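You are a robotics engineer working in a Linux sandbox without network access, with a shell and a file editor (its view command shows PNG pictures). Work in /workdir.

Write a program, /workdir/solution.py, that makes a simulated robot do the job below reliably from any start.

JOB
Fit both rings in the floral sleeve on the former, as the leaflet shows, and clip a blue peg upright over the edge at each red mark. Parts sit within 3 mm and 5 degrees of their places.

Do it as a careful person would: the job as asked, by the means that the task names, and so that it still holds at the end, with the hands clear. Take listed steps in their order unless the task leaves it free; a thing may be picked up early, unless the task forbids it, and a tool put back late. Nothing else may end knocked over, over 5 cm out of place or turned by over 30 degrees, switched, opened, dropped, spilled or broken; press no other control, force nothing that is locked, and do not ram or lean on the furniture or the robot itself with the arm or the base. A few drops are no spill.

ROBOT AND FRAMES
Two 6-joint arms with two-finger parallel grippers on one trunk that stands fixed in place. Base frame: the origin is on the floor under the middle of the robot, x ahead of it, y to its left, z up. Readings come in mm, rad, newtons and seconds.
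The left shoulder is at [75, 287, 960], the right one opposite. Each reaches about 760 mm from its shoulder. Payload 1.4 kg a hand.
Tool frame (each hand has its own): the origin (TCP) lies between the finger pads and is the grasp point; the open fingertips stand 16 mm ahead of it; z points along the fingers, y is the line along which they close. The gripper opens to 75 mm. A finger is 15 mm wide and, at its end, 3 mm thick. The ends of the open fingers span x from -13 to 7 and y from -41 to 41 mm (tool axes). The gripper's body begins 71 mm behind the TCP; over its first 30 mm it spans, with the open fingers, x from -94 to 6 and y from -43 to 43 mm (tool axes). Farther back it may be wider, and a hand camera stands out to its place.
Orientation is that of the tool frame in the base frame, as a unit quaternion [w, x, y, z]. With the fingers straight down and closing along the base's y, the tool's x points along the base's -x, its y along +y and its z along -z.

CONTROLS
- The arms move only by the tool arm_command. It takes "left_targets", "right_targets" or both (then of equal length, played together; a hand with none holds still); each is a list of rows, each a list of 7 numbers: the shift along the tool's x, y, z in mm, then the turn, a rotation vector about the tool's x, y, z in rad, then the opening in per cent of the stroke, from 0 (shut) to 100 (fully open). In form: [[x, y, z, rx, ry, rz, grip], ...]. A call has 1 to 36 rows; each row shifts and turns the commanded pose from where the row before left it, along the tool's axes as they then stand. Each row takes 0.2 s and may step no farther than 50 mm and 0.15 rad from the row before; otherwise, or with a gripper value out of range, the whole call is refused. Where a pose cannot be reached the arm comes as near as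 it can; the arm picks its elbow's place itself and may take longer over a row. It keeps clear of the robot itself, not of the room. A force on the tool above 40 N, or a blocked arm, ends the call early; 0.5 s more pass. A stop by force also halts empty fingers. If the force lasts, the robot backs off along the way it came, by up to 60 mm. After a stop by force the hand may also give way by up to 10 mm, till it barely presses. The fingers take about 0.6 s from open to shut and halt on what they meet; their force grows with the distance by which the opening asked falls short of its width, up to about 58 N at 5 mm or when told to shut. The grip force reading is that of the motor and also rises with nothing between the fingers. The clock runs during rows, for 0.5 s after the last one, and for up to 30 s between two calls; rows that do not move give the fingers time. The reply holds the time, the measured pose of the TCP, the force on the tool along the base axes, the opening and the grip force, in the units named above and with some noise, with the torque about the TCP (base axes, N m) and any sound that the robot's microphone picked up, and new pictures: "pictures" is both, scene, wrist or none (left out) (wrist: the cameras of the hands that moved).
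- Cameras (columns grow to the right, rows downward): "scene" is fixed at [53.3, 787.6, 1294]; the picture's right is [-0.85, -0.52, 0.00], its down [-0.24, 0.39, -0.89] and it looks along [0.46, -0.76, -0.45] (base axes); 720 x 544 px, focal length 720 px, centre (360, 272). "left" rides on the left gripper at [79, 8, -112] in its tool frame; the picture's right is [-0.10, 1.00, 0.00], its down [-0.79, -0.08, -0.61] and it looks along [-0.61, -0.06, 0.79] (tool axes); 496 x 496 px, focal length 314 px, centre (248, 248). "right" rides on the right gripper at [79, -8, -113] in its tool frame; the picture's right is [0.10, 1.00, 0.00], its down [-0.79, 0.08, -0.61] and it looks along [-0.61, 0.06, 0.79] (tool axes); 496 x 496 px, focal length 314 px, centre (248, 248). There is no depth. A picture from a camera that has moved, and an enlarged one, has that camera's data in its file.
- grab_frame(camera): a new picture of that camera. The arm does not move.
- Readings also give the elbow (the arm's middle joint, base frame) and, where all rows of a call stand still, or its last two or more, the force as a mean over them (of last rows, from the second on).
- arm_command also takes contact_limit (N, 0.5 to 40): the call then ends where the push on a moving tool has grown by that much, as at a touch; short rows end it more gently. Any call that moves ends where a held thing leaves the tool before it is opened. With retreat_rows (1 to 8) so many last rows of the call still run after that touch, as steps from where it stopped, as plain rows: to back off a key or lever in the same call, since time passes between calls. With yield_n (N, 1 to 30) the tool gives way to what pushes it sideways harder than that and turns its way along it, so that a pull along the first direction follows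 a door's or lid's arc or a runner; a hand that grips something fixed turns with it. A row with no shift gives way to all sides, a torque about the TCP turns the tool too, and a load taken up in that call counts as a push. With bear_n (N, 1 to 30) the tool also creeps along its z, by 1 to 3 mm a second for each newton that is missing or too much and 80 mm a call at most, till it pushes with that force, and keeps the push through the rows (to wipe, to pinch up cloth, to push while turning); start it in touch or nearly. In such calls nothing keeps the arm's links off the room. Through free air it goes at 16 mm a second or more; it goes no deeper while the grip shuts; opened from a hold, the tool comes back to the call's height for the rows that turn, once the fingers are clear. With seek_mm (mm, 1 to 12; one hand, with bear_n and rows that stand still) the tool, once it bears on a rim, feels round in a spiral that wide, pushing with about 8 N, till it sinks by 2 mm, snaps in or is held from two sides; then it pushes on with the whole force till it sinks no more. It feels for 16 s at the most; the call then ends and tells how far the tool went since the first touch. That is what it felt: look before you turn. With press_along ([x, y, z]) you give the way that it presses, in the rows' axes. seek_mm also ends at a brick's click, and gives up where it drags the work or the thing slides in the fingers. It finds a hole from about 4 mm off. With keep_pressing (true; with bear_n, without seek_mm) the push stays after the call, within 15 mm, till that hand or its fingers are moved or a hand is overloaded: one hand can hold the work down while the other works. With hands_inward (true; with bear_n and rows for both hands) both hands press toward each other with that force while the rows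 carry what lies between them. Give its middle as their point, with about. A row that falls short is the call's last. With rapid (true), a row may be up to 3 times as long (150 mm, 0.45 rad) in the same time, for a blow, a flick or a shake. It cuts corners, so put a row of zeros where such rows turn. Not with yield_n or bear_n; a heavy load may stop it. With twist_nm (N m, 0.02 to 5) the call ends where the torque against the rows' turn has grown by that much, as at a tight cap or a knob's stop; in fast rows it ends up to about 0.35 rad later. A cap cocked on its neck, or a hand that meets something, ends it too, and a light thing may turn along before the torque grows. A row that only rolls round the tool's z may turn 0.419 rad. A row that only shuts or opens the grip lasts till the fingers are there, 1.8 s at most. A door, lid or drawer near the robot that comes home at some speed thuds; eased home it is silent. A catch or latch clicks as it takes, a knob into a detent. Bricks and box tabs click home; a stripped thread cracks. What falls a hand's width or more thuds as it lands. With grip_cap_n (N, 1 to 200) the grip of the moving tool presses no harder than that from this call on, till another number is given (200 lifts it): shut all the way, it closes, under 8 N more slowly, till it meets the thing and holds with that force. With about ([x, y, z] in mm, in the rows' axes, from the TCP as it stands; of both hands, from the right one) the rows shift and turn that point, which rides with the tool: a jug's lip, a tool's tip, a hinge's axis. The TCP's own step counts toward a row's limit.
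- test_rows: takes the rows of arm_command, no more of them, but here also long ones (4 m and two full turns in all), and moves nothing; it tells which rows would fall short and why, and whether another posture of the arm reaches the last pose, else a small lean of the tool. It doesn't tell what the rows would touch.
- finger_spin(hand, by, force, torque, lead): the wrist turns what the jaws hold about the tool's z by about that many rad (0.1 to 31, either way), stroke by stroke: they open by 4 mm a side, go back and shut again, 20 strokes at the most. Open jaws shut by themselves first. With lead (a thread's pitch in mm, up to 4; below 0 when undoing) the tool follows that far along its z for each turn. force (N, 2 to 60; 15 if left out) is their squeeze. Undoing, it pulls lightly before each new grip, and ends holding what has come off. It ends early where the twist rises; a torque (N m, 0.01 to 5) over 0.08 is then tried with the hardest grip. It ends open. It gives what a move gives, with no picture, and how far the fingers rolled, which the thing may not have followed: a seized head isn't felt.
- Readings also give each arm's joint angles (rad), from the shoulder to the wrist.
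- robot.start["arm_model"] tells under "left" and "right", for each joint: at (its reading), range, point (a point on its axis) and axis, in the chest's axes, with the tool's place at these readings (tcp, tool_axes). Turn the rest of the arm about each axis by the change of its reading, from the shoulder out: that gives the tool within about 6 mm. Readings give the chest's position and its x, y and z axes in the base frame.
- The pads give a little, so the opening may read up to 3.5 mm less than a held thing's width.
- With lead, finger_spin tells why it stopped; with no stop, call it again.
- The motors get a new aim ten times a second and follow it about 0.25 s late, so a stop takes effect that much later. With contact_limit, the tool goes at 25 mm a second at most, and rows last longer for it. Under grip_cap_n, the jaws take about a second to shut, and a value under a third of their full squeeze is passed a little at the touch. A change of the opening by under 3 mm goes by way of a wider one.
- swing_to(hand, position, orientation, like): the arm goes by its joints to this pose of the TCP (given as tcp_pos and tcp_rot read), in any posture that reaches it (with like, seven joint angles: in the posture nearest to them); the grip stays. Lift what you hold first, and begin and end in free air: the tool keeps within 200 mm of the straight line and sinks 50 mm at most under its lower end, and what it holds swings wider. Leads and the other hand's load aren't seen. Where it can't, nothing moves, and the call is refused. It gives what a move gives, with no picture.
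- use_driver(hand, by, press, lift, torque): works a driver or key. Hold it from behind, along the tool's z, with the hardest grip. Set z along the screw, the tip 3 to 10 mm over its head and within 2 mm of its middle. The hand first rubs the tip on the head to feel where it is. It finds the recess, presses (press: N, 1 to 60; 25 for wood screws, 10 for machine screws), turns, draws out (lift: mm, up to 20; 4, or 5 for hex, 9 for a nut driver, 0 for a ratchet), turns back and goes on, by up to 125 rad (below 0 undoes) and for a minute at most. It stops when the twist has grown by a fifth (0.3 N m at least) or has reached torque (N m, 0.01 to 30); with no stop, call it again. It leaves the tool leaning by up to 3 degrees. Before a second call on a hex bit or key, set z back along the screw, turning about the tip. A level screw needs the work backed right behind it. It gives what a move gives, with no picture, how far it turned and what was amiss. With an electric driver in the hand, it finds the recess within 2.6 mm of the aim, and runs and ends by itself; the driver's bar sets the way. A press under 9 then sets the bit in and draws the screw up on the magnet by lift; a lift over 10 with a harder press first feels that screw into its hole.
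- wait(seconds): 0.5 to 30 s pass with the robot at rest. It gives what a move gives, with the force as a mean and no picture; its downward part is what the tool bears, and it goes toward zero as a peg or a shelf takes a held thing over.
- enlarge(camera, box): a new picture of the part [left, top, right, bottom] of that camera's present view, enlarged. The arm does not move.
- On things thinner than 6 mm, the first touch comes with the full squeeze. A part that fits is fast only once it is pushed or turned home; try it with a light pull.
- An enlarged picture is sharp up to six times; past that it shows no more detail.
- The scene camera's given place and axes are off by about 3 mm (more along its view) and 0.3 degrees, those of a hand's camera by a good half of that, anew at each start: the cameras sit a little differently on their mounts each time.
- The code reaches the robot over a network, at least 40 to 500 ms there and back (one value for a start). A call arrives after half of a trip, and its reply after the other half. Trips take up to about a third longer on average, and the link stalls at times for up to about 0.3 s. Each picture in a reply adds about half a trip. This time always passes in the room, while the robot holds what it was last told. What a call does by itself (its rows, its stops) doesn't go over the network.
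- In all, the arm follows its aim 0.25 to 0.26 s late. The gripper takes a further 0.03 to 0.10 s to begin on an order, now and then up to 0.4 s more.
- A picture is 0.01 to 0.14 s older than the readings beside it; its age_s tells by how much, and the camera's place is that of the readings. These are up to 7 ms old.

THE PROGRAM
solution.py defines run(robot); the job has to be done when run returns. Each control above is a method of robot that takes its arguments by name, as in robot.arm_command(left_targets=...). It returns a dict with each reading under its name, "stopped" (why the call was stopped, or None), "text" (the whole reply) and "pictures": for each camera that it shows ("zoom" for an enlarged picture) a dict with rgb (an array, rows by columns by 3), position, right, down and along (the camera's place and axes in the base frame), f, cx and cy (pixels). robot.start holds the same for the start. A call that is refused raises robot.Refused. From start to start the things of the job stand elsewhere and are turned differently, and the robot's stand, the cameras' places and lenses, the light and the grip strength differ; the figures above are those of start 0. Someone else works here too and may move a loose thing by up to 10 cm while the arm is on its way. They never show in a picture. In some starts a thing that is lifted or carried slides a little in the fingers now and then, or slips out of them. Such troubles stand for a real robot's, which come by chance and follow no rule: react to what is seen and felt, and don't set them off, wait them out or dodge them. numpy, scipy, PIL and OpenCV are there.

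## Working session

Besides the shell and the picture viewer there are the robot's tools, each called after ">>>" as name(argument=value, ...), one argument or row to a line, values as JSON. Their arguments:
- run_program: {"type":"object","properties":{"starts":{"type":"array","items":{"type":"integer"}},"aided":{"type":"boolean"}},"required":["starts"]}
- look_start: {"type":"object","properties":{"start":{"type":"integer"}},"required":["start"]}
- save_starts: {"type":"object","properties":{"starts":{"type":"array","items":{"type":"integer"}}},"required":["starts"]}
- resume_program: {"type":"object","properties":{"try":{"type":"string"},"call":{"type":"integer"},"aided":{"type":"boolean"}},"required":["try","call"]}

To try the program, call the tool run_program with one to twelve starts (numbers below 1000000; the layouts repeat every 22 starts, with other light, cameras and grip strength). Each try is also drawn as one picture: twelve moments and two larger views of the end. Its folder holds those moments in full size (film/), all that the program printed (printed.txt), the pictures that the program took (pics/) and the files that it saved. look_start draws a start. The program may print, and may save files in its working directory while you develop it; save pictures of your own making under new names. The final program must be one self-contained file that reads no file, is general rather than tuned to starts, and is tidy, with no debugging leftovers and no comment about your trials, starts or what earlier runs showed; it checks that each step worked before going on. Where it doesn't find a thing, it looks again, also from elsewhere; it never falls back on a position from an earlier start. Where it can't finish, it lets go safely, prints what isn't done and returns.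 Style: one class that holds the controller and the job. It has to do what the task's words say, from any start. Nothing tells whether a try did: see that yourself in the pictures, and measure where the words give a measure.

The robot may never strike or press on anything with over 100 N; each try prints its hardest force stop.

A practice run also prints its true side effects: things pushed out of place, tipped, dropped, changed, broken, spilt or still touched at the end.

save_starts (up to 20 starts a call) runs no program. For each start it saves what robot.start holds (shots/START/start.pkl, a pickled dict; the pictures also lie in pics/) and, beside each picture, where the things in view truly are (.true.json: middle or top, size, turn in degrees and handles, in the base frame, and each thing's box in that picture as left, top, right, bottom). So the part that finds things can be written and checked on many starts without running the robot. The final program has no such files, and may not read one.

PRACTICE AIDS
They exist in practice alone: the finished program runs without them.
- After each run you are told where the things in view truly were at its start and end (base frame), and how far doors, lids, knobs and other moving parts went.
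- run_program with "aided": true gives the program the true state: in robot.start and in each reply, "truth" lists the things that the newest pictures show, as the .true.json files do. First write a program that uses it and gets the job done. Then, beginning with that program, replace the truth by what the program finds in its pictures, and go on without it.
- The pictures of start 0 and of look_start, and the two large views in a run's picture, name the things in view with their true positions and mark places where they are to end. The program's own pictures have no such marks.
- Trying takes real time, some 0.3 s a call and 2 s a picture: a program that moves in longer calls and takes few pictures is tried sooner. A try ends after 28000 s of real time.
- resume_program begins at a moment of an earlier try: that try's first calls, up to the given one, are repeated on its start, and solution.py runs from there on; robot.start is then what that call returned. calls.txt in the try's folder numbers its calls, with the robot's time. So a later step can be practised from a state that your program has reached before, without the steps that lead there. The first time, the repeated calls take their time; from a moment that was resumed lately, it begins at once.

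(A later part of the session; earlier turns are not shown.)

```bash
cd /workdir && cat vis.py arm.py
```

```text
from types import SimpleNamespace as Rec

import cv2
import numpy as np
from scipy.linalg import block_diag
from scipy.spatial import ConvexHull
from scipy.spatial.transform import Rotation

DEG = np.pi / 180
X, Y, Z = np.eye(3)


# ---------------------------------------------------------------- poses (4 x 4 matrices)

def unit(v):
    return v / np.maximum(np.linalg.norm(v, axis=-1, keepdims=True), 1e-9)


def turn(vector):
    """Rotation matrix of a rotation vector."""
    x, y, z = vector
    angle = np.sqrt(x * x + y * y + z * z)
    if angle < 1e-9:
        return np.eye(3)
    k = np.array([[0, -z, y], [z, 0, -x], [-y, x, 0]]) / angle
    return np.eye(3) + np.sin(angle) * k + (1 - np.cos(angle)) * k @ k


def rotvec(matrix):
    return Rotation.from_matrix(matrix).as_rotvec()


def pose(position=(0, 0, 0), axes=None, yaw=0.0):
    out = np.eye(4)
    out[:3, :3] = turn(Z * yaw) if axes is None else axes
    out[:3, 3] = position
    return out


def inv(p):
    return pose(-p[:3, :3].T @ p[:3, 3], p[:3, :3].T)


def apply(p, points):
    return np.asarray(points, float) @ p[:3, :3].T + p[:3, 3]


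def nudge(p, step):
    """The pose shifted by step[:3] and turned by step[3:] about its origin, in the outer axes."""
    return pose(p[:3, 3] + step[:3], turn(step[3:]) @ p[:3, :3])


def offset(a, b):
    """The step that nudges pose b onto pose a."""
    return np.r_[a[:3, 3] - b[:3, 3], rotvec(a[:3, :3] @ b[:3, :3].T)]


def about(point, vector):
    """The motion that turns by a rotation vector about a point."""
    return pose(point) @ pose(axes=turn(vector)) @ pose(-np.asarray(point))


def raised(p, height):
    return pose(Z * height) @ p


def lean_of(p):
    return np.arccos(np.clip(p[2, 2], -1, 1))


def spoke(angle):
    return np.stack([np.cos(angle), np.sin(angle), np.zeros_like(angle)], -1)


def yaw_of(p):
    return bearing(p[:, 0])


def bearing(v):
    return np.arctan2(v[1], v[0])


def wrap(angle, period=2 * np.pi):
    return (angle + period / 2) % period - period / 2


def spread(shift, turn_deg):
    """Sizes of a step's six parts: mm for the shift, degrees for the turn."""
    return np.r_[np.broadcast_to(shift, 3), np.broadcast_to(turn_deg, 3) * DEG]


def doubt(shift, turn_deg):
    """Covariance of a pose with these standard deviations."""
    return np.diag(spread(shift, turn_deg) ** 2)


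def carry(lever):
    """Turns a step about one point into the same step about the point that lies that far from it."""
    out = np.eye(6)
    out[:3, 3:] = np.cross(lever, np.eye(3))
    return out


# ---------------------------------------------------------------- solids and their edges

ANY, WHITE, BLUE, RED, DARK = range(5)


def hull(corners, tint=ANY, pitch=4.0, drawn=True, creases=True):
    """A convex solid, with points along its edges."""
    corners = np.asarray(corners, float)
    shape = ConvexHull(corners)
    normals = shape.equations[:, :3]
    rows = []
    for a, simplex in enumerate(shape.simplices if drawn else []):
        for k, b in enumerate(shape.neighbors[a]):
            if a < b and normals[a] @ normals[b] < 0.9999:
                p, q = corners[np.delete(simplex, k)]
                length = np.linalg.norm(q - p)
                count = int(round(length / pitch)) if length > 4 else int(length > 2.4)
                rows += [np.r_[p + (q - p) * (i + 0.5) / count, (q - p) / length, normals[a], normals[b]]
                         for i in range(count)]
    return Rec(kind='hull', planes=np.unique(shape.equations.round(6), axis=0), tint=tint,
               edges=np.reshape(rows, (-1, 12)), creases=creases, bounds=corners)


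def block(centre, size, place=None, **options):
    corners = np.array([[x, y, z] for x in (-.5, .5) for y in (-.5, .5) for z in (-.5, .5)]) * size + centre
    return hull(corners if place is None else apply(place, corners), **options)


def drum(low, high, radius, top_radius=None, hollow=False, tint=ANY, pitch=4.0):
    """An upright cylinder, cone or thin tube."""
    return Rec(kind='drum', low=low, high=high, radius=radius, top_radius=top_radius or radius,
               hollow=hollow, tint=tint, pitch=pitch,
               bounds=np.array([[*(radius * way[:2]), z] for way in (X, Y, -X, -Y) for z in (low, high)]))


def wire(points, tangents, tint=WHITE):
    return Rec(kind='wire', points=points, tangents=tangents, tint=tint, bounds=points)


def paint(points, tangents, tint=RED):
    """Ends of painted bands on a wire; the tangents point out of the paint."""
    return Rec(kind='paint', points=points, tangents=tangents, tint=tint, bounds=points)


def contour(start, end, outward, tint, pitch=1.5):
    """A straight piece of outline that is always seen from the same side."""
    start, end = np.asarray(start, float), np.asarray(end, float)
    share = np.linspace(0.1, 0.9, int(np.linalg.norm(end - start) / pitch) + 1)[:, None]
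    return Rec(kind='contour', tint=tint, bounds=np.array([start, end]),
               edges=np.c_[start + share * (end - start), 0 * share + unit(end - start), 0 * share + outward])


def outline(solid, eye):
    """Rows of point, tangent and outward direction (zero on a crease) of the edges that face the eye."""
    if solid.kind == 'contour':
        return solid.edges
    if solid.kind == 'hull':
        e = solid.edges
        sight = unit(eye - e[:, :3])
        a, b = (sight * e[:, 6:9]).sum(1), (sight * e[:, 9:]).sum(1)
        rim = np.minimum(a, b) < 0.05
        out = np.cross(e[:, 3:6], sight)
        out *= (np.sign((out * (e[:, 6:9] + e[:, 9:])).sum(1)) * rim)[:, None]
        sharp = ((e[:, 6:9] * e[:, 9:]).sum(1) < 0.8) & solid.creases
        return np.c_[e[:, :6], out][(np.maximum(a, b) > 0.05) & (rim | sharp)]
    if solid.kind in ('wire', 'paint'):
        p, t = solid.points, solid.tangents
        sight = unit(eye - p)
        across = unit(np.cross(t, sight))
        if solid.kind == 'paint':
            return np.c_[p, across, t][np.abs((t * sight).sum(1)) < 0.85]
        return np.r_[np.c_[p + WIRE * across, t, across], np.c_[p - WIRE * across, t, -across]]
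    angles = np.linspace(0, 2 * np.pi, int(2 * np.pi * solid.radius / solid.pitch), endpoint=False)
    out, along = spoke(angles), spoke(angles + np.pi / 2)
    rows = [np.c_[out * r + Z * z, along, 0 * out] for r, z in
            ((solid.radius, solid.low), (solid.top_radius, solid.high))]
    if solid.radius == solid.top_radius and np.hypot(*eye[:2]) > solid.radius:
        heights = np.arange(solid.low + 2, solid.high - 1, solid.pitch)[:, None]
        for side in (-1, 1):
            d = spoke(np.arctan2(eye[1], eye[0]) + side * np.arccos(solid.radius / np.hypot(*eye[:2])))
            rows.append(np.c_[d * solid.radius + heights * Z, 0 * heights + Z, 0 * heights + d])
    return np.concatenate(rows)


def blocks(solid, eye, points):
    """Which of the points the solid hides from the eye."""
    ray = points - eye
    end = 1 - 0.8 / np.linalg.norm(ray, axis=1)
    if solid.kind == 'hull':
        height = solid.planes[:, :3] @ eye + solid.planes[:, 3] + 0.15
        rate = ray @ solid.planes[:, :3].T
        cut = -height / np.where(np.abs(rate) < 1e-9, 1e-9, rate)
        enter = np.where(rate <= -1e-9, cut, 0).max(1).clip(0)
        return enter < np.minimum(np.where(rate > -1e-9, cut, 1).min(1), end)
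    if solid.kind != 'drum':
        return np.zeros(len(points), bool)
    radius = min(solid.radius, solid.top_radius) - 0.3
    a, b = (ray[:, :2] ** 2).sum(1) + 1e-9, ray[:, :2] @ eye[:2]
    square = b * b - a * (eye[:2] @ eye[:2] - radius ** 2)
    cuts = (np.sqrt(square.clip(0))[:, None] * [-1, 1] - b[:, None]) / a[:, None]
    if solid.hollow:
        z = eye[2] + cuts * ray[:, 2:]
        hit = (z > solid.low + 0.3) & (z < solid.high - 0.3) & (cuts > 0) & (cuts < end[:, None] - 0.01)
        return (square > 0) & hit.any(1)
    ends = np.sort((np.array([solid.low + 0.2, solid.high - 0.2]) - eye[2]) / (ray[:, 2:] + 1e-9), axis=1)
    enter, leave = np.maximum(cuts[:, 0], ends[:, 0]).clip(0), np.minimum(cuts[:, 1], ends[:, 1])
    return (square > 0) & (enter < np.minimum(leave, end))


WIRE = 1.5


# ---------------------------------------------------------------- pictures

def make_view(picture):
    """A picture with its camera's pose and the channels in which edges are sought."""
    axes = Rotation.from_matrix(np.column_stack([picture[k] for k in ('right', 'down', 'along')])).as_matrix()
    rgb = np.asarray(picture['rgb'])
    r, g, b = np.log(cv2.GaussianBlur(rgb.astype(np.float32), (0, 0), 0.7) + 20).transpose(2, 0, 1)
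    channels = np.dstack([(r + g + b) / 3, 3 * (r - g), 1.5 * (g - b)])
    return Rec(rgb=rgb, channels=channels, pose=pose(picture['position'], axes), f=float(picture['f']),
               centre=np.array([picture['cx'], picture['cy']], float) - 0.5, size=np.array(rgb.shape[1::-1]), maps={})


# Each tint's signal, as a mix of the channels: it is higher inside the thing than beside it.
SIGNAL = np.array([[0, 0, 0], [0.8, -0.15, -0.4], [0, -0.25, -0.5], [0, 0.3, 0], [-0.6, 0, 0]])


def blue_patches(view):
    """The pixels of the blue patches in a picture, largest first."""
    blue = (view.channels[..., 1] / 3 + view.channels[..., 2] / 1.5 < -0.4) & (view.channels[..., 2] < -0.15)
    labels = cv2.connectedComponents(cv2.dilate(blue.astype(np.uint8), np.ones((25, 25))))[1] * blue
    sizes = np.bincount(labels[blue])
    return [np.argwhere(labels == k)[:, ::-1] for k in np.argsort(-sizes)[:4] if sizes[k] > 60]


def cast(view, camera, pixels, height):
    """Where the pixels' rays reach that height."""
    rays = np.c_[(pixels - view.centre) / view.f, np.ones(len(pixels))] @ camera[:3, :3].T
    return camera[:3, 3] + rays * (height - camera[2, 3]) / np.minimum(rays[:, 2:], -1e-3)


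def project(view, camera, points):
    local = apply(inv(camera), points)
    return view.centre + view.f * local[..., :2] / local[..., 2:].clip(1e-3)


def thing(solids, place, unsure=0.0, slack=0.0):
    """A rigid set of solids with its pose, that pose's covariance and what is added to it between two looks."""
    points = np.concatenate([s.bounds for s in solids])
    middle = (points.min(0) + points.max(0)) / 2
    return Rec(solids=solids, pose=place, doubt=np.zeros((6, 6)) + unsure, slack=slack, middle=middle,
               radius=np.linalg.norm(points - middle, axis=1).max() + 2, seen=0, share=0.0)


def moved(item, place, unsure=None):
    return Rec(**{**vars(item), 'pose': place, 'doubt': item.doubt if unsure is None else unsure})


def reframed(item, frame):
    """The thing, given in that frame, in the frame's outer axes."""
    both = block_diag(frame[:3, :3], frame[:3, :3])
    return moved(item, frame @ item.pose, both @ item.doubt @ both.T)


def gap(item, points):
    """The least distance from the points to the thing, roughly; below zero inside it."""
    local = apply(inv(item.pose), points)
    least = np.linalg.norm(local - item.middle, axis=1).min() - item.radius
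    if least > 40:
        return least
    gaps = []
    for s in item.solids:
        if s.kind == 'hull':
            gaps.append((local @ s.planes[:, :3].T + s.planes[:, 3]).max(1).min())
        elif s.kind == 'drum':
            out = np.hypot(local[:, 0], local[:, 1]) - s.radius
            gaps.append(np.max([np.abs(out) if s.hollow else out, s.low - local[:, 2], local[:, 2] - s.high], 0).min())
        elif s.kind == 'wire':
            gaps.append(np.linalg.norm(local[:, None] - s.points, axis=2).min() - WIRE)
    return min(gaps)


def in_view(view, camera, item, margin=0.0):
    local = apply(inv(camera) @ item.pose, item.middle)
    low, high = -view.centre / view.f, (view.size - view.centre) / view.f
    outside = np.r_[(low * local[2] - local[:2]) / np.hypot(1, low), (local[:2] - high * local[2]) / np.hypot(1, high)]
    return outside.max() < item.radius + margin


def visible_edges(view, camera, things, screens):
    """The things' edge points in sight: place, pixel, normal in the picture, tint and owner."""
    eye = camera[:3, 3]
    rows = [np.zeros((0, 11))]
    for index, item in enumerate(things):
        local_eye, axes = apply(inv(item.pose), eye), item.pose[:3, :3].T
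        for solid in item.solids:
            e = outline(solid, local_eye)
            rows.append(np.c_[apply(item.pose, e[:, :3]), e[:, 3:6] @ axes, e[:, 6:] @ axes,
                              np.tile([solid.tint, index], (len(e), 1))])
    e = np.concatenate(rows)
    pixel = project(view, camera, e[:, :3])
    e = e[((pixel > 3) & (pixel < view.size - 4)).all(1) & ((e[:, :3] - eye) @ camera[:3, 2] > 25)]
    for item in list(screens) + list(things):
        back = inv(item.pose)
        local_eye, local = apply(back, eye), apply(back, e[:, :3])
        near = np.flatnonzero(np.linalg.norm(np.cross(unit(local - local_eye), item.middle - local_eye), axis=1)
                              < item.radius)
        if len(near):
            e = np.delete(e, near[np.any([blocks(s, local_eye, local[near]) for s in item.solids], 0)], 0)
    pixel = project(view, camera, e[:, :3])
    along = unit(project(view, camera, e[:, :3] + 0.1 * e[:, 3:6]) - pixel)
    normal = along[:, ::-1] * [1, -1]
    side = np.sign(((project(view, camera, e[:, :3] + 0.1 * e[:, 6:9]) - pixel) * normal).sum(1))
    normal *= np.where(side < 0, -1, 1)[:, None]
    return Rec(point=e[:, :3], pixel=pixel, normal=normal, tint=(e[:, 9] * (side != 0)).astype(int),
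               owner=e[:, 10].astype(int))


def pixel_rates(view, camera, edges, things):
    """How the pixels move with a step of the camera (first six columns) and of each thing."""
    local = apply(inv(camera), edges.point)
    by_point = np.zeros((len(local), 2, 3))
    by_point[:, 0, 0] = by_point[:, 1, 1] = 1
    by_point[:, :, 2] = -local[:, :2] / local[:, 2:]
    by_point = by_point @ camera[:3, :3].T * (view.f / local[:, 2])[:, None, None]

    def rates(origin):
        return np.concatenate([by_point, np.cross((edges.point - origin)[:, None], by_point)], 2)

    return np.concatenate([-rates(camera[:3, 3])] + [rates(item.pose[:3, 3]) * (edges.owner == i)[:, None, None]
                                                     for i, item in enumerate(things)], 2)


def edge_strength(slope, tint):
    """Strength of an edge from the channels' slope along the outward normal."""
    signed = -(slope * SIGNAL[tint]).sum(-1)
    return np.where(tint == ANY, np.sqrt((slope ** 2).sum(-1)), signed.clip(0))


def edge_candidates(view, edges, reach, count=4):
    """The strongest edges along each normal: their distances in pixels, and their weights."""
    steps = np.arange(-reach - 1, reach + 1.01, 0.5)
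    along = edges.normal[:, ::-1] * [1, -1]
    profile = 0
    for side in (-1.2, 0, 1.2):
        grid = (edges.pixel + side * along)[:, None] + steps[:, None] * edges.normal[:, None]
        profile = profile + cv2.remap(view.channels, grid.astype(np.float32), None, cv2.INTER_LINEAR,
                                      borderMode=cv2.BORDER_REPLICATE) / 3
    strength = edge_strength(profile[:, 2:] - profile[:, :-2], edges.tint[:, None])
    before, here, after = strength[:, :-2], strength[:, 1:-1], strength[:, 2:]
    peaks = np.where((here > before) & (here >= after) & (here > 0.012), here, 0)
    where = steps[2:-2] + 0.25 * (after - before) / np.maximum(2 * here - before - after, 1e-6)
    best = np.argsort(-peaks, axis=1)[:, :count]
    peaks = np.take_along_axis(peaks, best, 1)
    return np.take_along_axis(where, best, 1).clip(-reach, reach), peaks / (peaks + 0.06)


def response_map(view, shrink, tint):
    """For each of 16 normal directions, a coarse map of how strong an edge of that tint lies nearby."""
    if (shrink, tint) not in view.maps:
        channels = cv2.resize(view.channels, None, fx=2 / shrink, fy=2 / shrink, interpolation=cv2.INTER_AREA)
        du, dv = (cv2.Sobel(channels, cv2.CV_32F, *order) / 8 for order in ((1, 0), (0, 1)))
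        if tint == ANY:
            uu, uv, vv = (du * du).sum(2), (du * dv).sum(2), (dv * dv).sum(2)
            strength, angle = np.sqrt(uu + vv), np.arctan2(2 * uv, uu - vv) / 2
        else:
            u, v = -du @ SIGNAL[tint].astype(np.float32), -dv @ SIGNAL[tint].astype(np.float32)
            strength, angle = np.hypot(u, v), np.arctan2(v, u)
        strength = strength ** 2 / (strength ** 2 + (0.03 if tint == ANY else 0.06) ** 2)
        maps = []
        for k in range(16):
            match = np.cos(angle - np.float32(k * np.pi / 8))
            match = np.square(np.square(np.square(match if tint == ANY else match.clip(0))))
            near = cv2.dilate(strength * match, np.ones((3, 3)))
            near = cv2.resize(near - 0.7 * cv2.blur(near, (15, 15)), None, fx=0.5, fy=0.5, interpolation=cv2.INTER_AREA)
            maps.append(np.pad(cv2.GaussianBlur(near, (0, 0), 0.7), 1))
        view.maps[shrink, tint] = np.array(maps)
    return view.maps[shrink, tint]


def coarse_steps(view, edges, rates, keep=4):
    """Searches a grid of steps (in standard deviations) for those that lay the edges on the picture's."""
    chosen = np.linspace(0, len(rates) - 1, min(len(rates), 300)).astype(int)
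    flat = rates[chosen].reshape(-1, rates.shape[2])
    _, sizes, ways = np.linalg.svd(flat / np.sqrt(len(chosen)), full_matrices=False)
    sizes, ways = sizes[:6].clip(1e-6), ways[:6]
    bins = np.round(np.arctan2(edges.normal[chosen, 1], edges.normal[chosen, 0]) / (np.pi / 8)).astype(int) % 16
    tints, which = np.unique(edges.tint[chosen], return_inverse=True)
    steps, span = np.zeros((1, ways.shape[1])), 2.6 * sizes
    for shrink in (8, 4, 2):
        pitch = 0.9 * shrink
        if shrink > 2 and np.prod(2 * np.round(span / (pitch / 2)) + 1) * len(steps) < 6000:
            continue
        maps = np.array([response_map(view, shrink, tint) for tint in tints])
        counts = np.round(span / pitch)
        while np.prod(2 * counts + 1) * len(steps) > 30000:
            counts[np.flatnonzero(counts)[-1]] -= 1
        grid = np.stack(np.meshgrid(*[np.arange(-n, n + 1) for n in counts]), -1).reshape(-1, len(counts))
        steps = (steps[:, None] + grid * pitch / sizes @ ways).reshape(-1, steps.shape[1])
        scores = []
        for part in np.array_split(steps, len(steps) // 2000 + 1):
            at = (edges.pixel[chosen] + (part @ flat.T).reshape(len(part), -1, 2) + 0.5) / shrink + 1
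            u, v = at[..., 0].astype(int).clip(0, maps.shape[3] - 1), at[..., 1].astype(int).clip(0, maps.shape[2] - 1)
            scores.append(maps[which, bins, v, u].mean(1) - 0.003 * (part ** 2).sum(1))
        scores = np.concatenate(scores)
        best = []
        for _ in range(keep if shrink == 2 else 4 * keep):
            best.append(steps[scores.argmax()])
            scores[np.linalg.norm((steps - best[-1]) @ ways.T * sizes, axis=1) < 1.5 * pitch] = -9
        steps, span = np.array(best), np.minimum(2.6 * sizes, 0.6 * pitch)
    return np.unique(steps, axis=0)


def fit(view, camera, things, screens=()):
    """Lays the things' edges on the picture, moving the camera and the things as far as their doubts allow.

    Screens only hide; those in camera.screens ride with the camera. Returns the camera and the things as
    found, each thing with the number of its edge points in sight and the share of them that lies on an edge.
    """
    present = [i for i, item in enumerate(things) if in_view(view, camera.pose, item, 30)]
    bodies = [camera] + [things[i] for i in present]
    roots = [vectors * np.sqrt(values.clip(0)) for values, vectors in (np.linalg.eigh(b.doubt) for b in bodies)]
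    scale = block_diag(*[root[:, np.abs(root).max(0) > 1e-5] for root in roots])

    def placed(step):
        return [moved(b, nudge(b.pose, m)) for b, m in zip(bodies, (scale @ step).reshape(-1, 6))]

    def linearise(step):
        eye, *items = placed(step)
        hiding = [moved(s, eye.pose @ s.pose) for s in camera.screens] + list(screens)
        edges = visible_edges(view, eye.pose, items, hiding)
        return edges, pixel_rates(view, eye.pose, edges, items) @ scale

    def refine(step, reaches):
        out = Rec(step=step, score=-1.0, system=np.eye(len(step)), edges=None)
        for reach in reaches:
            edges, rates = linearise(step)
            if len(rates) < 8:
                break
            rates = np.einsum('ni,nij->nj', edges.normal, rates)
            where, weight = edge_candidates(view, edges, reach)
            change = np.zeros_like(step)
            for width in np.geomspace(reach / 2, max(reach / 6, 0.55), 8):
                miss = where - (rates @ change)[:, None]
                belief = weight * np.exp(-0.5 * (miss / width) ** 2)
                belief /= belief.sum(1, keepdims=True) + 0.12
                system = rates.T @ (rates * belief.sum(1)[:, None]) / (2 * width) ** 2 + np.eye(len(step))
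                change = np.linalg.solve(system, rates.T @ (belief * where).sum(1) / (2 * width) ** 2 - step)
            step = step + change
            edges.hit = (weight * (np.abs(where - (rates @ change)[:, None]) < 1.3)).max(1) > 0.2
            out = Rec(step=step, score=(belief.sum() - 0.25 * step @ step) / len(belief), system=system, edges=edges)
        return out

    starts = [np.zeros(scale.shape[1])]
    first, first_rates = linearise(starts[0])
    if len(first_rates) >= 8 and np.percentile(np.sqrt((first_rates ** 2).sum((1, 2))), 90) > 3:
        starts += list(coarse_steps(view, first, first_rates))
    best = refine(max((refine(step, (6.0, 3.0)) for step in starts), key=lambda r: r.score).step, (3.0, 2.0))
    doubts = scale @ np.linalg.inv(best.system) @ scale.T
    found = placed(best.step)
    result = [moved(item, item.pose) for item in things]
    for item in result:
        item.seen, item.share = 0, 0.0
    for k, body in enumerate(found):
        body.doubt = doubts[6 * k:6 * k + 6, 6 * k:6 * k + 6]
        if k:
            hits = [] if best.edges is None else best.edges.hit[best.edges.owner == k - 1]
            body.seen, body.share = len(hits), np.sum(hits) / max(len(hits), 1)
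            result[present[k - 1]] = body
    return Rec(camera=found[0], things=result, score=best.score, edges=best.edges)
from vis import *

JOINTS = [0, 1, 3, 4, 5, 6]


def tool_axes(heading, tilt, roll=0.0):
    """Fingers leaning by tilt from straight down toward heading, closing level when roll is zero."""
    return turn(Z * heading) @ turn(Y * (np.pi - tilt)) @ turn(Z * roll)


def make_chain(start, hand):
    model = start['arm_model'][hand]
    chest = pose(start['chest position'], Rotation.from_matrix(np.array(start['chest axes']).T).as_matrix())
    tool = pose(model['tcp'], Rotation.from_matrix(np.array(model['tool_axes']).T).as_matrix())
    chain = Rec(at=np.array(model['at'])[JOINTS], limits=np.array(model['range'])[JOINTS], tool=chest @ tool,
                points=apply(chest, np.array(model['point'])[JOINTS]),
                axes=unit(np.array(model['axis'])[JOINTS]) @ chest[:3, :3].T)
    return chain


def forward(chain, q):
    """The tool's pose and its Jacobian at these joint angles."""
    moved, points, axes = np.eye(4), [], []
    for point, axis, angle in zip(chain.points, chain.axes, q - chain.at):
        points.append(moved[:3, :3] @ point + moved[:3, 3])
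        axes.append(moved[:3, :3] @ axis)
        spin = turn(axis * angle)
        moved = moved @ pose(point - spin @ point, spin)
    tool = moved @ chain.tool
    return tool, np.r_[np.cross(axes, tool[:3, 3] - np.array(points)).T, np.transpose(axes)]


def arm_shape(chain, tool, lengths=None):
    """Joint angles, up to each joint's sign and zero, that put the tool there, and the reach to spare."""
    wrist = apply(tool, chain.wrist)
    heading = np.arctan2(*(wrist - chain.points[0])[1::-1])
    out, side = spoke(heading), spoke(heading + np.pi / 2)
    z = tool[:3, 2]
    pitch, swing = np.arctan2(z[2], z @ out), np.arcsin(np.clip(z @ side, -1, 1))
    hinge = np.cos(pitch) * Z - np.sin(pitch) * out
    roll = np.arctan2(tool[:3, 1] @ hinge, -tool[:3, 0] @ hinge)
    upper, fore, link, shoulder = chain.lengths
    x = (wrist - chain.points[0]) @ out - shoulder - link * np.cos(pitch)
    y = wrist[2] - chain.points[1][2] - link * np.sin(pitch)
    span = np.hypot(x, y)
    rise = np.arctan2(y, x) + np.arccos(np.clip((upper ** 2 + span ** 2 - fore ** 2) / (2 * upper * span), -1, 1))
    fall = np.arctan2(y - upper * np.sin(rise), x - upper * np.cos(rise))
    return np.array([heading, rise, fall - rise, wrap(pitch - fall), swing, roll]), upper + fore - span


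def calibrate_chain(chain):
    p, a = chain.points, chain.axes
    wrist = p[4] + a[4] * ((p[5] - p[4]) @ a[4])
    chain.wrist = apply(inv(chain.tool), wrist)
    chain.lengths = [np.linalg.norm(v) for v in (p[2] - p[1], p[3] - p[2], wrist - p[3], (p[1] - p[0])[:2])]
    shape = arm_shape(chain, chain.tool)[0]
    chain.signs = np.sign(arm_shape(chain, forward(chain, chain.at + 0.02)[0])[0] - shape)
    chain.zero = chain.at - chain.signs * shape
    return chain


def inverse(chain, tool):
    """Joint angles for the pose, the reach to spare (mm) and the least room to a joint limit (rad)."""
    shape, spare = arm_shape(chain, tool)
    q = chain.zero + chain.signs * shape
    return q, spare, np.minimum(q - chain.limits[:, 0], chain.limits[:, 1] - q).min()
```

```bash
cd /workdir && cat turnreach.py lib.py dbg.py mont.py montf.py && ls runs runs/013_start4 | head -80 && cat runs/013_start4/log.txt | cut -c1-200 | tail -70
```

```text
from kit import *
import pickle
np.set_printoptions(precision=1,suppress=True,linewidth=200)
st=pickle.load(open('shots/4/start.pkl','rb'))
ch={h:calibrate_chain(make_chain(st,h)) for h in ('left','right')}
print(ch['right'].limits, ch['right'].lengths, ch['right'].wrist)
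def body(width):
    s=[block([-44,0,-86],[100,86,30],drawn=False),block([-44,0,-170],[76,76,140],drawn=False),block([79,0,-112],[22,38,22],drawn=False)]
    tip=[(6.5,0,16),(-10,0,16),(6.5,4,16),(-10,4,16)]
    neck=[(6.5,0,-10),(-31,0,-10),(6.5,8,-10),(-31,8,-10)]
    root=[(12,0,-58),(-66,0,-58),(12,22,-58),(-66,22,-58),(6,0,-71),(6,22,-71)]
    for side in(-1,1):
        for part in(tip+neck,neck+root): s.append(hull([[x,side*(width/2+y),z] for x,y,z in part],drawn=False))
    return s
peg=np.concatenate([s.bounds for s in peg_solids(10*DEG)]); peg=np.r_[peg,peg*[1,1,0.5]]
def pegs(azs): return np.concatenate([apply(pose(yaw=a*DEG)@pose([75.5,0,RIM+24.5],turn(Y*5*DEG)),peg) for a in azs])
def ok(h,B,T):
    q,sp,room=inverse(ch[h],B@T); return sp>12 and room>0.05
B54,B16=body(52),body(16)
for F in [(634,40),(684,-60),(634,-10),(534,-110),(634,-60),(584,-110),(684,40),(684,-110)]:
    B=pose([*F,752]); print(F)
    for k in (1,6,7,8):
        P=pegs([140-40*i for i in range(k)]); out=[]
        for h in ch:
            best=None
            for h0 in range(-60,80,5):
                for t in range(10,70,2):
                    T=pinch(Z*(SEAT+5),h0*DEG,t*DEG)
                    if all(ok(h,B,pose(yaw=-a*DEG)@T) for a in (0,42)):
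                        c=gap(thing(B54,T),P)
                        if best is None or (min(c,8),-t)>(min(best[0],8),-best[2]): best=(round(c,1),h0,t)
                        break
            out.append((h,'hub',best))
            best=None
            for az in range(60,330,5):
              for side in (1,-1):
                for t in range(10,70,2):
                    T=rim_pinch(72.5,RIM,6,(az-90*side)*DEG,side,t*DEG)
                    if all(ok(h,B,pose(yaw=-a*DEG)@T) for a in (0,42)):
                        c=gap(thing(B16,T),P)
                        if best is None or (min(c,8),-t)>(min(best[0],8),-best[2]): best=(round(c,1),az,t)
                        break
            out.append(('rim',best))
        print('  ',k,out)
import numpy as np, json, cv2
from PIL import Image
def load(path):
    p=json.load(open(path.replace('.png','.json')))
    for k in ['position','right','down','along']: p[k]=np.array(p[k],float)
    p['rgb']=np.array(Image.open(path).convert('RGB'))
    return p
def ray(p,u,v):
    d=p['right']*(u-p['cx'])/p['f']+p['down']*(v-p['cy'])/p['f']+p['along']
    return d/np.linalg.norm(d)
def onz(p,u,v,z):
    d=ray(p,u,v); return p['position']+d*(z-p['position'][2])/d[2]
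def proj(p,X):
    d=np.asarray(X)-p['position']; z=d@p['along']
    return np.stack([p['cx']+p['f']*(d@p['right'])/z,p['cy']+p['f']*(d@p['down'])/z],-1)
def tri(obs):
    A=np.zeros((3,3));b=np.zeros(3)
    for p,u,v in obs:
        d=ray(p,u,v);M=np.eye(3)-np.outer(d,d);A+=M;b+=M@p['position']
    return np.linalg.solve(A,b)
from vis import *
from lib import load
from PIL import Image
np.set_printoptions(precision=2,suppress=True,linewidth=200)
def draw(view,edges,hit=None,sc=1.5,flip=False):
    im=cv2.resize(view.rgb,None,fx=sc,fy=sc,interpolation=cv2.INTER_CUBIC).copy()
    for i,p in enumerate(edges.pixel):
        c=(0,255,0) if hit is None or hit[i] else (255,0,255)
        q=((p+0.5)*sc-0.5).round().astype(int)
        cv2.rectangle(im,(int(q[0]),int(q[1])),(int(q[0])+1,int(q[1])+1),c,-1)
    return im[::-1,::-1] if flip else im
def sheet(ims,cols,out):
    w=max(i.shape[1] for i in ims);h=max(i.shape[0] for i in ims)
    m=np.zeros((h*((len(ims)+cols-1)//cols),w*cols,3),np.uint8)
    for k,i in enumerate(ims): m[(k//cols)*h:(k//cols)*h+i.shape[0],(k%cols)*w:(k%cols)*w+i.shape[1]]=i
    Image.fromarray(m).save(out)
import sys
from PIL import Image
# usage: mont.py out cols scale files...
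out,cols,sc=sys.argv[1],int(sys.argv[2]),float(sys.argv[3]); fs=sys.argv[4:]
ims=[Image.open(f).convert('RGB') for f in fs]
ims=[i.resize((int(i.width*sc),int(i.height*sc)),Image.LANCZOS) for i in ims]
w=max(i.width for i in ims);h=max(i.height for i in ims)
m=Image.new('RGB',(w*cols,h*((len(ims)+cols-1)//cols)))
for k,i in enumerate(ims): m.paste(i,((k%cols)*w,(k//cols)*h))
m.save(out)
import sys
from PIL import Image
# usage: montf.py out cols scale files...   (each picture turned by 180 degrees)
out,cols,sc=sys.argv[1],int(sys.argv[2]),float(sys.argv[3]); fs=sys.argv[4:]
ims=[Image.open(f).convert('RGB').rotate(180) for f in fs]
ims=[i.resize((int(i.width*sc),int(i.height*sc)),Image.LANCZOS) for i in ims]
w=max(i.width for i in ims);h=max(i.height for i in ims)
m=Image.new('RGB',(w*cols,h*((len(ims)+cols-1)//cols)))
for k,i in enumerate(ims): m.paste(i,((k%cols)*w,(k//cols)*h))
m.save(out)
runs:
002_start18
002_start2
004_start19
005_start13
005_start14
005_start18
006_start0
007_start19
008_start3
009_start3
010_start2
011_start4
012_start10
013_start4
014_start4
015_start4

runs/013_start4:
L001_r.jpg
L002_l.jpg
L003_l.jpg
L004_r.jpg
L005_l.jpg
L006_l.jpg
L007_l.jpg
L008_l.jpg
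L009_r.jpg
L010_l.jpg
L011_r.jpg
L012_r.jpg
L013_r.jpg
L014_l.jpg
L015_l.jpg
L016_l.jpg
L017_l.jpg
L018_r.jpg
L019_l.jpg
L020_r.jpg
L021_r.jpg
L022_r.jpg
L023_r.jpg
L024_r.jpg
L025_r.jpg
L026_r.jpg
L027_l.jpg
L028_r.jpg
L029_r.jpg
L030_r.jpg
L031_r.jpg
L032_l.jpg
L033_l.jpg
L034_l.jpg
L035_l.jpg
L036_l.jpg
L037_l.jpg
calls.txt
film
film.png
log.txt
pics
printed.txt
solution.py
state_123_fit_spoked_ring.pkl
state_37_fit_plain_ring.pkl
state_85_fit_sleeve.pkl
state_8_survey.pkl
[37 t64] placed plain [-0.52 -0.44  2.65] 0.03 217 0.99
[37 t64] === saved fit_plain_ring
[39 t69]   L14l sc0.78 [-0.6 -0.9 -0.2][-0.1  0.1 -0. ] board:344/0.96 former:704/0.97 spoked:226/0.99 sleeve:313/0.99 plain:208/0.98
[39 t69] plan sleeve 48.0 -64.7 6 48.0
[41 t73]   L15l sc0.74 [-0.2 -1.5 -0.3][ 0.1 -0.  -0.2] board:86/0.87 former:593/0.90 spoked:118/0.97 sleeve:121/0.98 plain:155/0.96
[43 t76]   L16l sc0.73 [-0.3  1.2  0.2][ 0.  -0.1  0.2] board:112/0.89 former:628/0.90 spoked:119/0.97 sleeve:129/0.95 plain:176/0.99
[44 t79]    settled 1 [-1.3 -0.5 -2.3] [-0.2 -0.4 -0.3]
[48 t84]    settled 3 [-0.3 -0.8  0.1] [-0.3  0.2 -0.2]
[49 t85] grip 0.6 55.9
[52 t90]   L17l sc0.56 [-1.4  1.2  0.8][-0.  -0.2  0.1] board:102/0.73 spoked:119/0.97
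[52 t90]   L17l sc0.77 [2.1 1.3 3. ][ 0.6 -1.3  0.1] load:116/0.95
[53 t90]   L18r sc0.63 [ 0.   0.5 -0.3][0.1 0.1 0.1] board:269/0.81 former:723/0.77 plain:220/1.00
[53 t90]   L18r sc0.68 [ 1.9 -2.7 -0.4][ 0.3 -0.5 -2.1] load:130/0.88
[55 t95]   L19l sc0.60 [ 0.6  0.4 -0. ][-0.1 -0.   0.1] board:260/0.87 former:139/0.89 spoked:232/0.98
[55 t95]   L19l sc0.77 [-0.2 -0.2  0.4][-0.1 -0.  -0. ] load:118/0.97
[56 t95]   L20r sc0.44 [-0.2  0.1  0. ][0.  0.  0.1] board:120/0.82 former:675/0.57 plain:218/0.50
[56 t95]   L20r sc0.75 [-0.5 -0.7  0.7][-0.2 -0.3 -0.1] load:249/0.94
[56 t95] lower [ 5.43 -3.98 -3.48] [-0.38 -0.81 -0.03]
[61 t104]    settled 5 [-0.1 -0.4  2.8] [-0.  -0.1 -0.4]
[62 t104]   L21r sc0.44 [-0.3  0.1  0. ][0.  0.  0.1] board:118/0.81 former:636/0.64 plain:222/0.31
[62 t104]   L21r sc0.71 [-0.7 -0.3  0.2][-0.4  0.4  0. ] load:249/0.94
[62 t104] lower [ 0.65 -0.06  2.61] [ 0.33 -0.53 -0.41]
[67 t112]    settled 5 [-1.6  1.3 -0.4] [0.4 0.3 0.3]
[68 t112]   L22r sc0.43 [-0.2  0.2 -0. ][0.  0.  0.1] board:117/0.79 former:636/0.58 plain:218/0.46
[68 t112]   L22r sc0.72 [-0.1 -0.6 -0.1][-0.2 -0.1 -0. ] load:249/0.93
[68 t112] lower [-1.41  1.98 -0.34] [0.58 0.39 0.29]
[73 t120]    settled 5 [ 0.3 -0.  -3. ] [ 0.3  0.1 -0.1]
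[74 t120]   L23r sc0.46 [-0.   0.1  0. ][-0.  0.  0.] board:118/0.78 former:653/0.61 plain:218/0.52
[74 t120]   L23r sc0.73 [-0.5  0.2 -0.4][0.1 0.1 0. ] load:250/0.95
[74 t120] lower [ 0.72 -0.25 -2.59] [ 0.13 -0.01 -0.12]
[79 t127]    settled 5 [-0.1 -0.3  0.5] [ 0.3  0.3 -0. ]
[80 t127]   L24r sc0.44 [0.2 0.  0. ][ 0. -0. -0.] board:118/0.79 former:651/0.63 plain:220/0.33
[80 t127]   L24r sc0.72 [-0.2 -1.1  0.8][-0.1  0.1 -0.1] load:248/0.96
[80 t127] lower [ 0.1   0.78 -0.37] [0.38 0.18 0.02]
[82 t131]   L25r sc0.43 [0.  0.1 0.1][-0. -0.  0.] board:111/0.82 former:644/0.65 plain:215/0.27
[82 t131]   L25r sc0.74 [-0.3  1.6  0.9][0.3 0.2 0.1] load:238/0.94
[85 t136]   L26r sc0.72 [-0.1  0.   0. ][ 0.  -0.1  0. ] board:89/0.92 former:343/0.89 plain:12/1.00 sleeve:267/0.95
[85 t136] placed sleeve [-1.3  -0.78  3.54] 0.49 267 0.95
[85 t136] === saved fit_sleeve
[87 t141]   L27l sc0.65 [ 1.9 -0.6  0.2][ 0.1  0.1 -0.2] board:547/0.88 former:428/0.97 spoked:381/0.99 plain:61/0.79 sleeve:306/0.96
[89 t145]   L28r sc0.65 [ 0.  -4.8 -0.4][-0.5  0.3 -0.5] board:416/0.85 former:355/0.91 spoked:375/0.99 plain:36/0.75 sleeve:185/0.97
[89 t145] hold 40.0 4.9
[91 t150]   L29r sc0.71 [-0.2 -2.3  0.3][ 0.  -0.3  0.1] board:210/0.85 former:65/0.94 spoked:314/0.94 sleeve:61/0.93
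[93 t154]   L30r sc0.68 [-0.1 -0.  -0.5][-0.1  0.1 -0. ] board:224/0.85 former:67/0.93 spoked:363/0.91 sleeve:50/0.94
[93 t154]    settled 0 [-0.9 -0.2  1.5] [-0.  -0.   0.2]
[95 t158]    settled 1 [ 0.3  0.1 -0.5] [-0.2  0.7 -0.1]
[96 t160] grip 38.6 57.9
[99 t164]   L31r sc0.61 [ 0.1 -0.3 -0.5][-0.3 -0.4  0.3] board:17/1.00 former:254/0.77 plain:20/0.45 sleeve:174/0.88
[99 t164]   L31r sc0.54 [-0.6 -0.4  0. ][-0.2 -0.2  0.1] load:314/0.72
[100 t164]   L32l sc0.69 [ 0.1 -0.2  0.1][-0.  -0.   0.1] board:66/0.95 former:312/0.88 plain:25/0.60 sleeve:226/0.91
[100 t164]   L32l sc0.71 [ 0.6  0.9 -0.5][ 0.   0.2 -0.2] load:283/0.92
[100 t164] lower [ 2.14  4.9  -5.21] [ 0.39 -0.43 -0.04]
[105 t175]    settled 5 [0.9 0.1 0.7] [ 0.4 -0.4  0.1]
[106 t175]   L33l sc0.69 [-0.1  0.2 -0.2][0.  0.  0.1] board:70/0.96 former:293/0.87 plain:27/0.56 sleeve:224/0.89
[106 t175]   L33l sc0.73 [ 0.5 -1.7  0.1][ 0.1 -0.1 -0.2] load:269/0.91
[106 t175] lower [0.44 1.97 0.61] [ 0.26 -0.23  0.31]
[111 t183]    settled 5 [-1.  -0.6 -7.6] [-0.5  1.2 -0.1]
[112 t183]   L34l sc0.71 [-0.   0.3  0. ][-0.  -0.   0.1] board:68/0.97 former:296/0.89 plain:27/0.67 sleeve:225/0.93
[112 t183]   L34l sc0.69 [1.5 0.  1.7][ 0.  -0.5 -0.2] load:269/0.89
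[112 t183] lower [-2.48 -0.5  -9.32] [-0.55  1.63  0.07]
[117 t191]    settled 5 [1.  0.4 1.2] [ 0.3 -0.2  0.2]
[118 t191]   L35l sc0.70 [0.  0.3 0.1][-0.   0.   0.1] board:68/0.97 former:290/0.89 plain:25/0.52 sleeve:222/0.90
[118 t191]   L35l sc0.75 [-0.2  0.1 -0.2][0.  0.1 0.1] load:273/0.92
[118 t191] lower [1.09 0.36 1.36] [ 0.31 -0.33  0.1 ]
[120 t195]   L36l sc0.69 [-0.1  0.4  0.1][-0.   0.   0.1] board:67/0.97 former:283/0.87 plain:24/0.54 sleeve:218/0.90
[120 t195]   L36l sc0.68 [-0.6 -0.4 -1.6][-0.1  0.3  0.1] load:267/0.85
[123 t199]   L37l sc0.70 [-0.   0.5  0.1][-0.   0.   0.1] board:66/0.97 former:299/0.87 plain:25/0.48 sleeve:230/0.93 spoked:339/0.88
[123 t199] placed spoked [-0.16  0.24  2.14] 0.11 339 0.88
[123 t199] placed sleeve [-1.17  1.99  2.79] 0.6 230 0.93
[123 t199] === saved fit_spoked_ring
```

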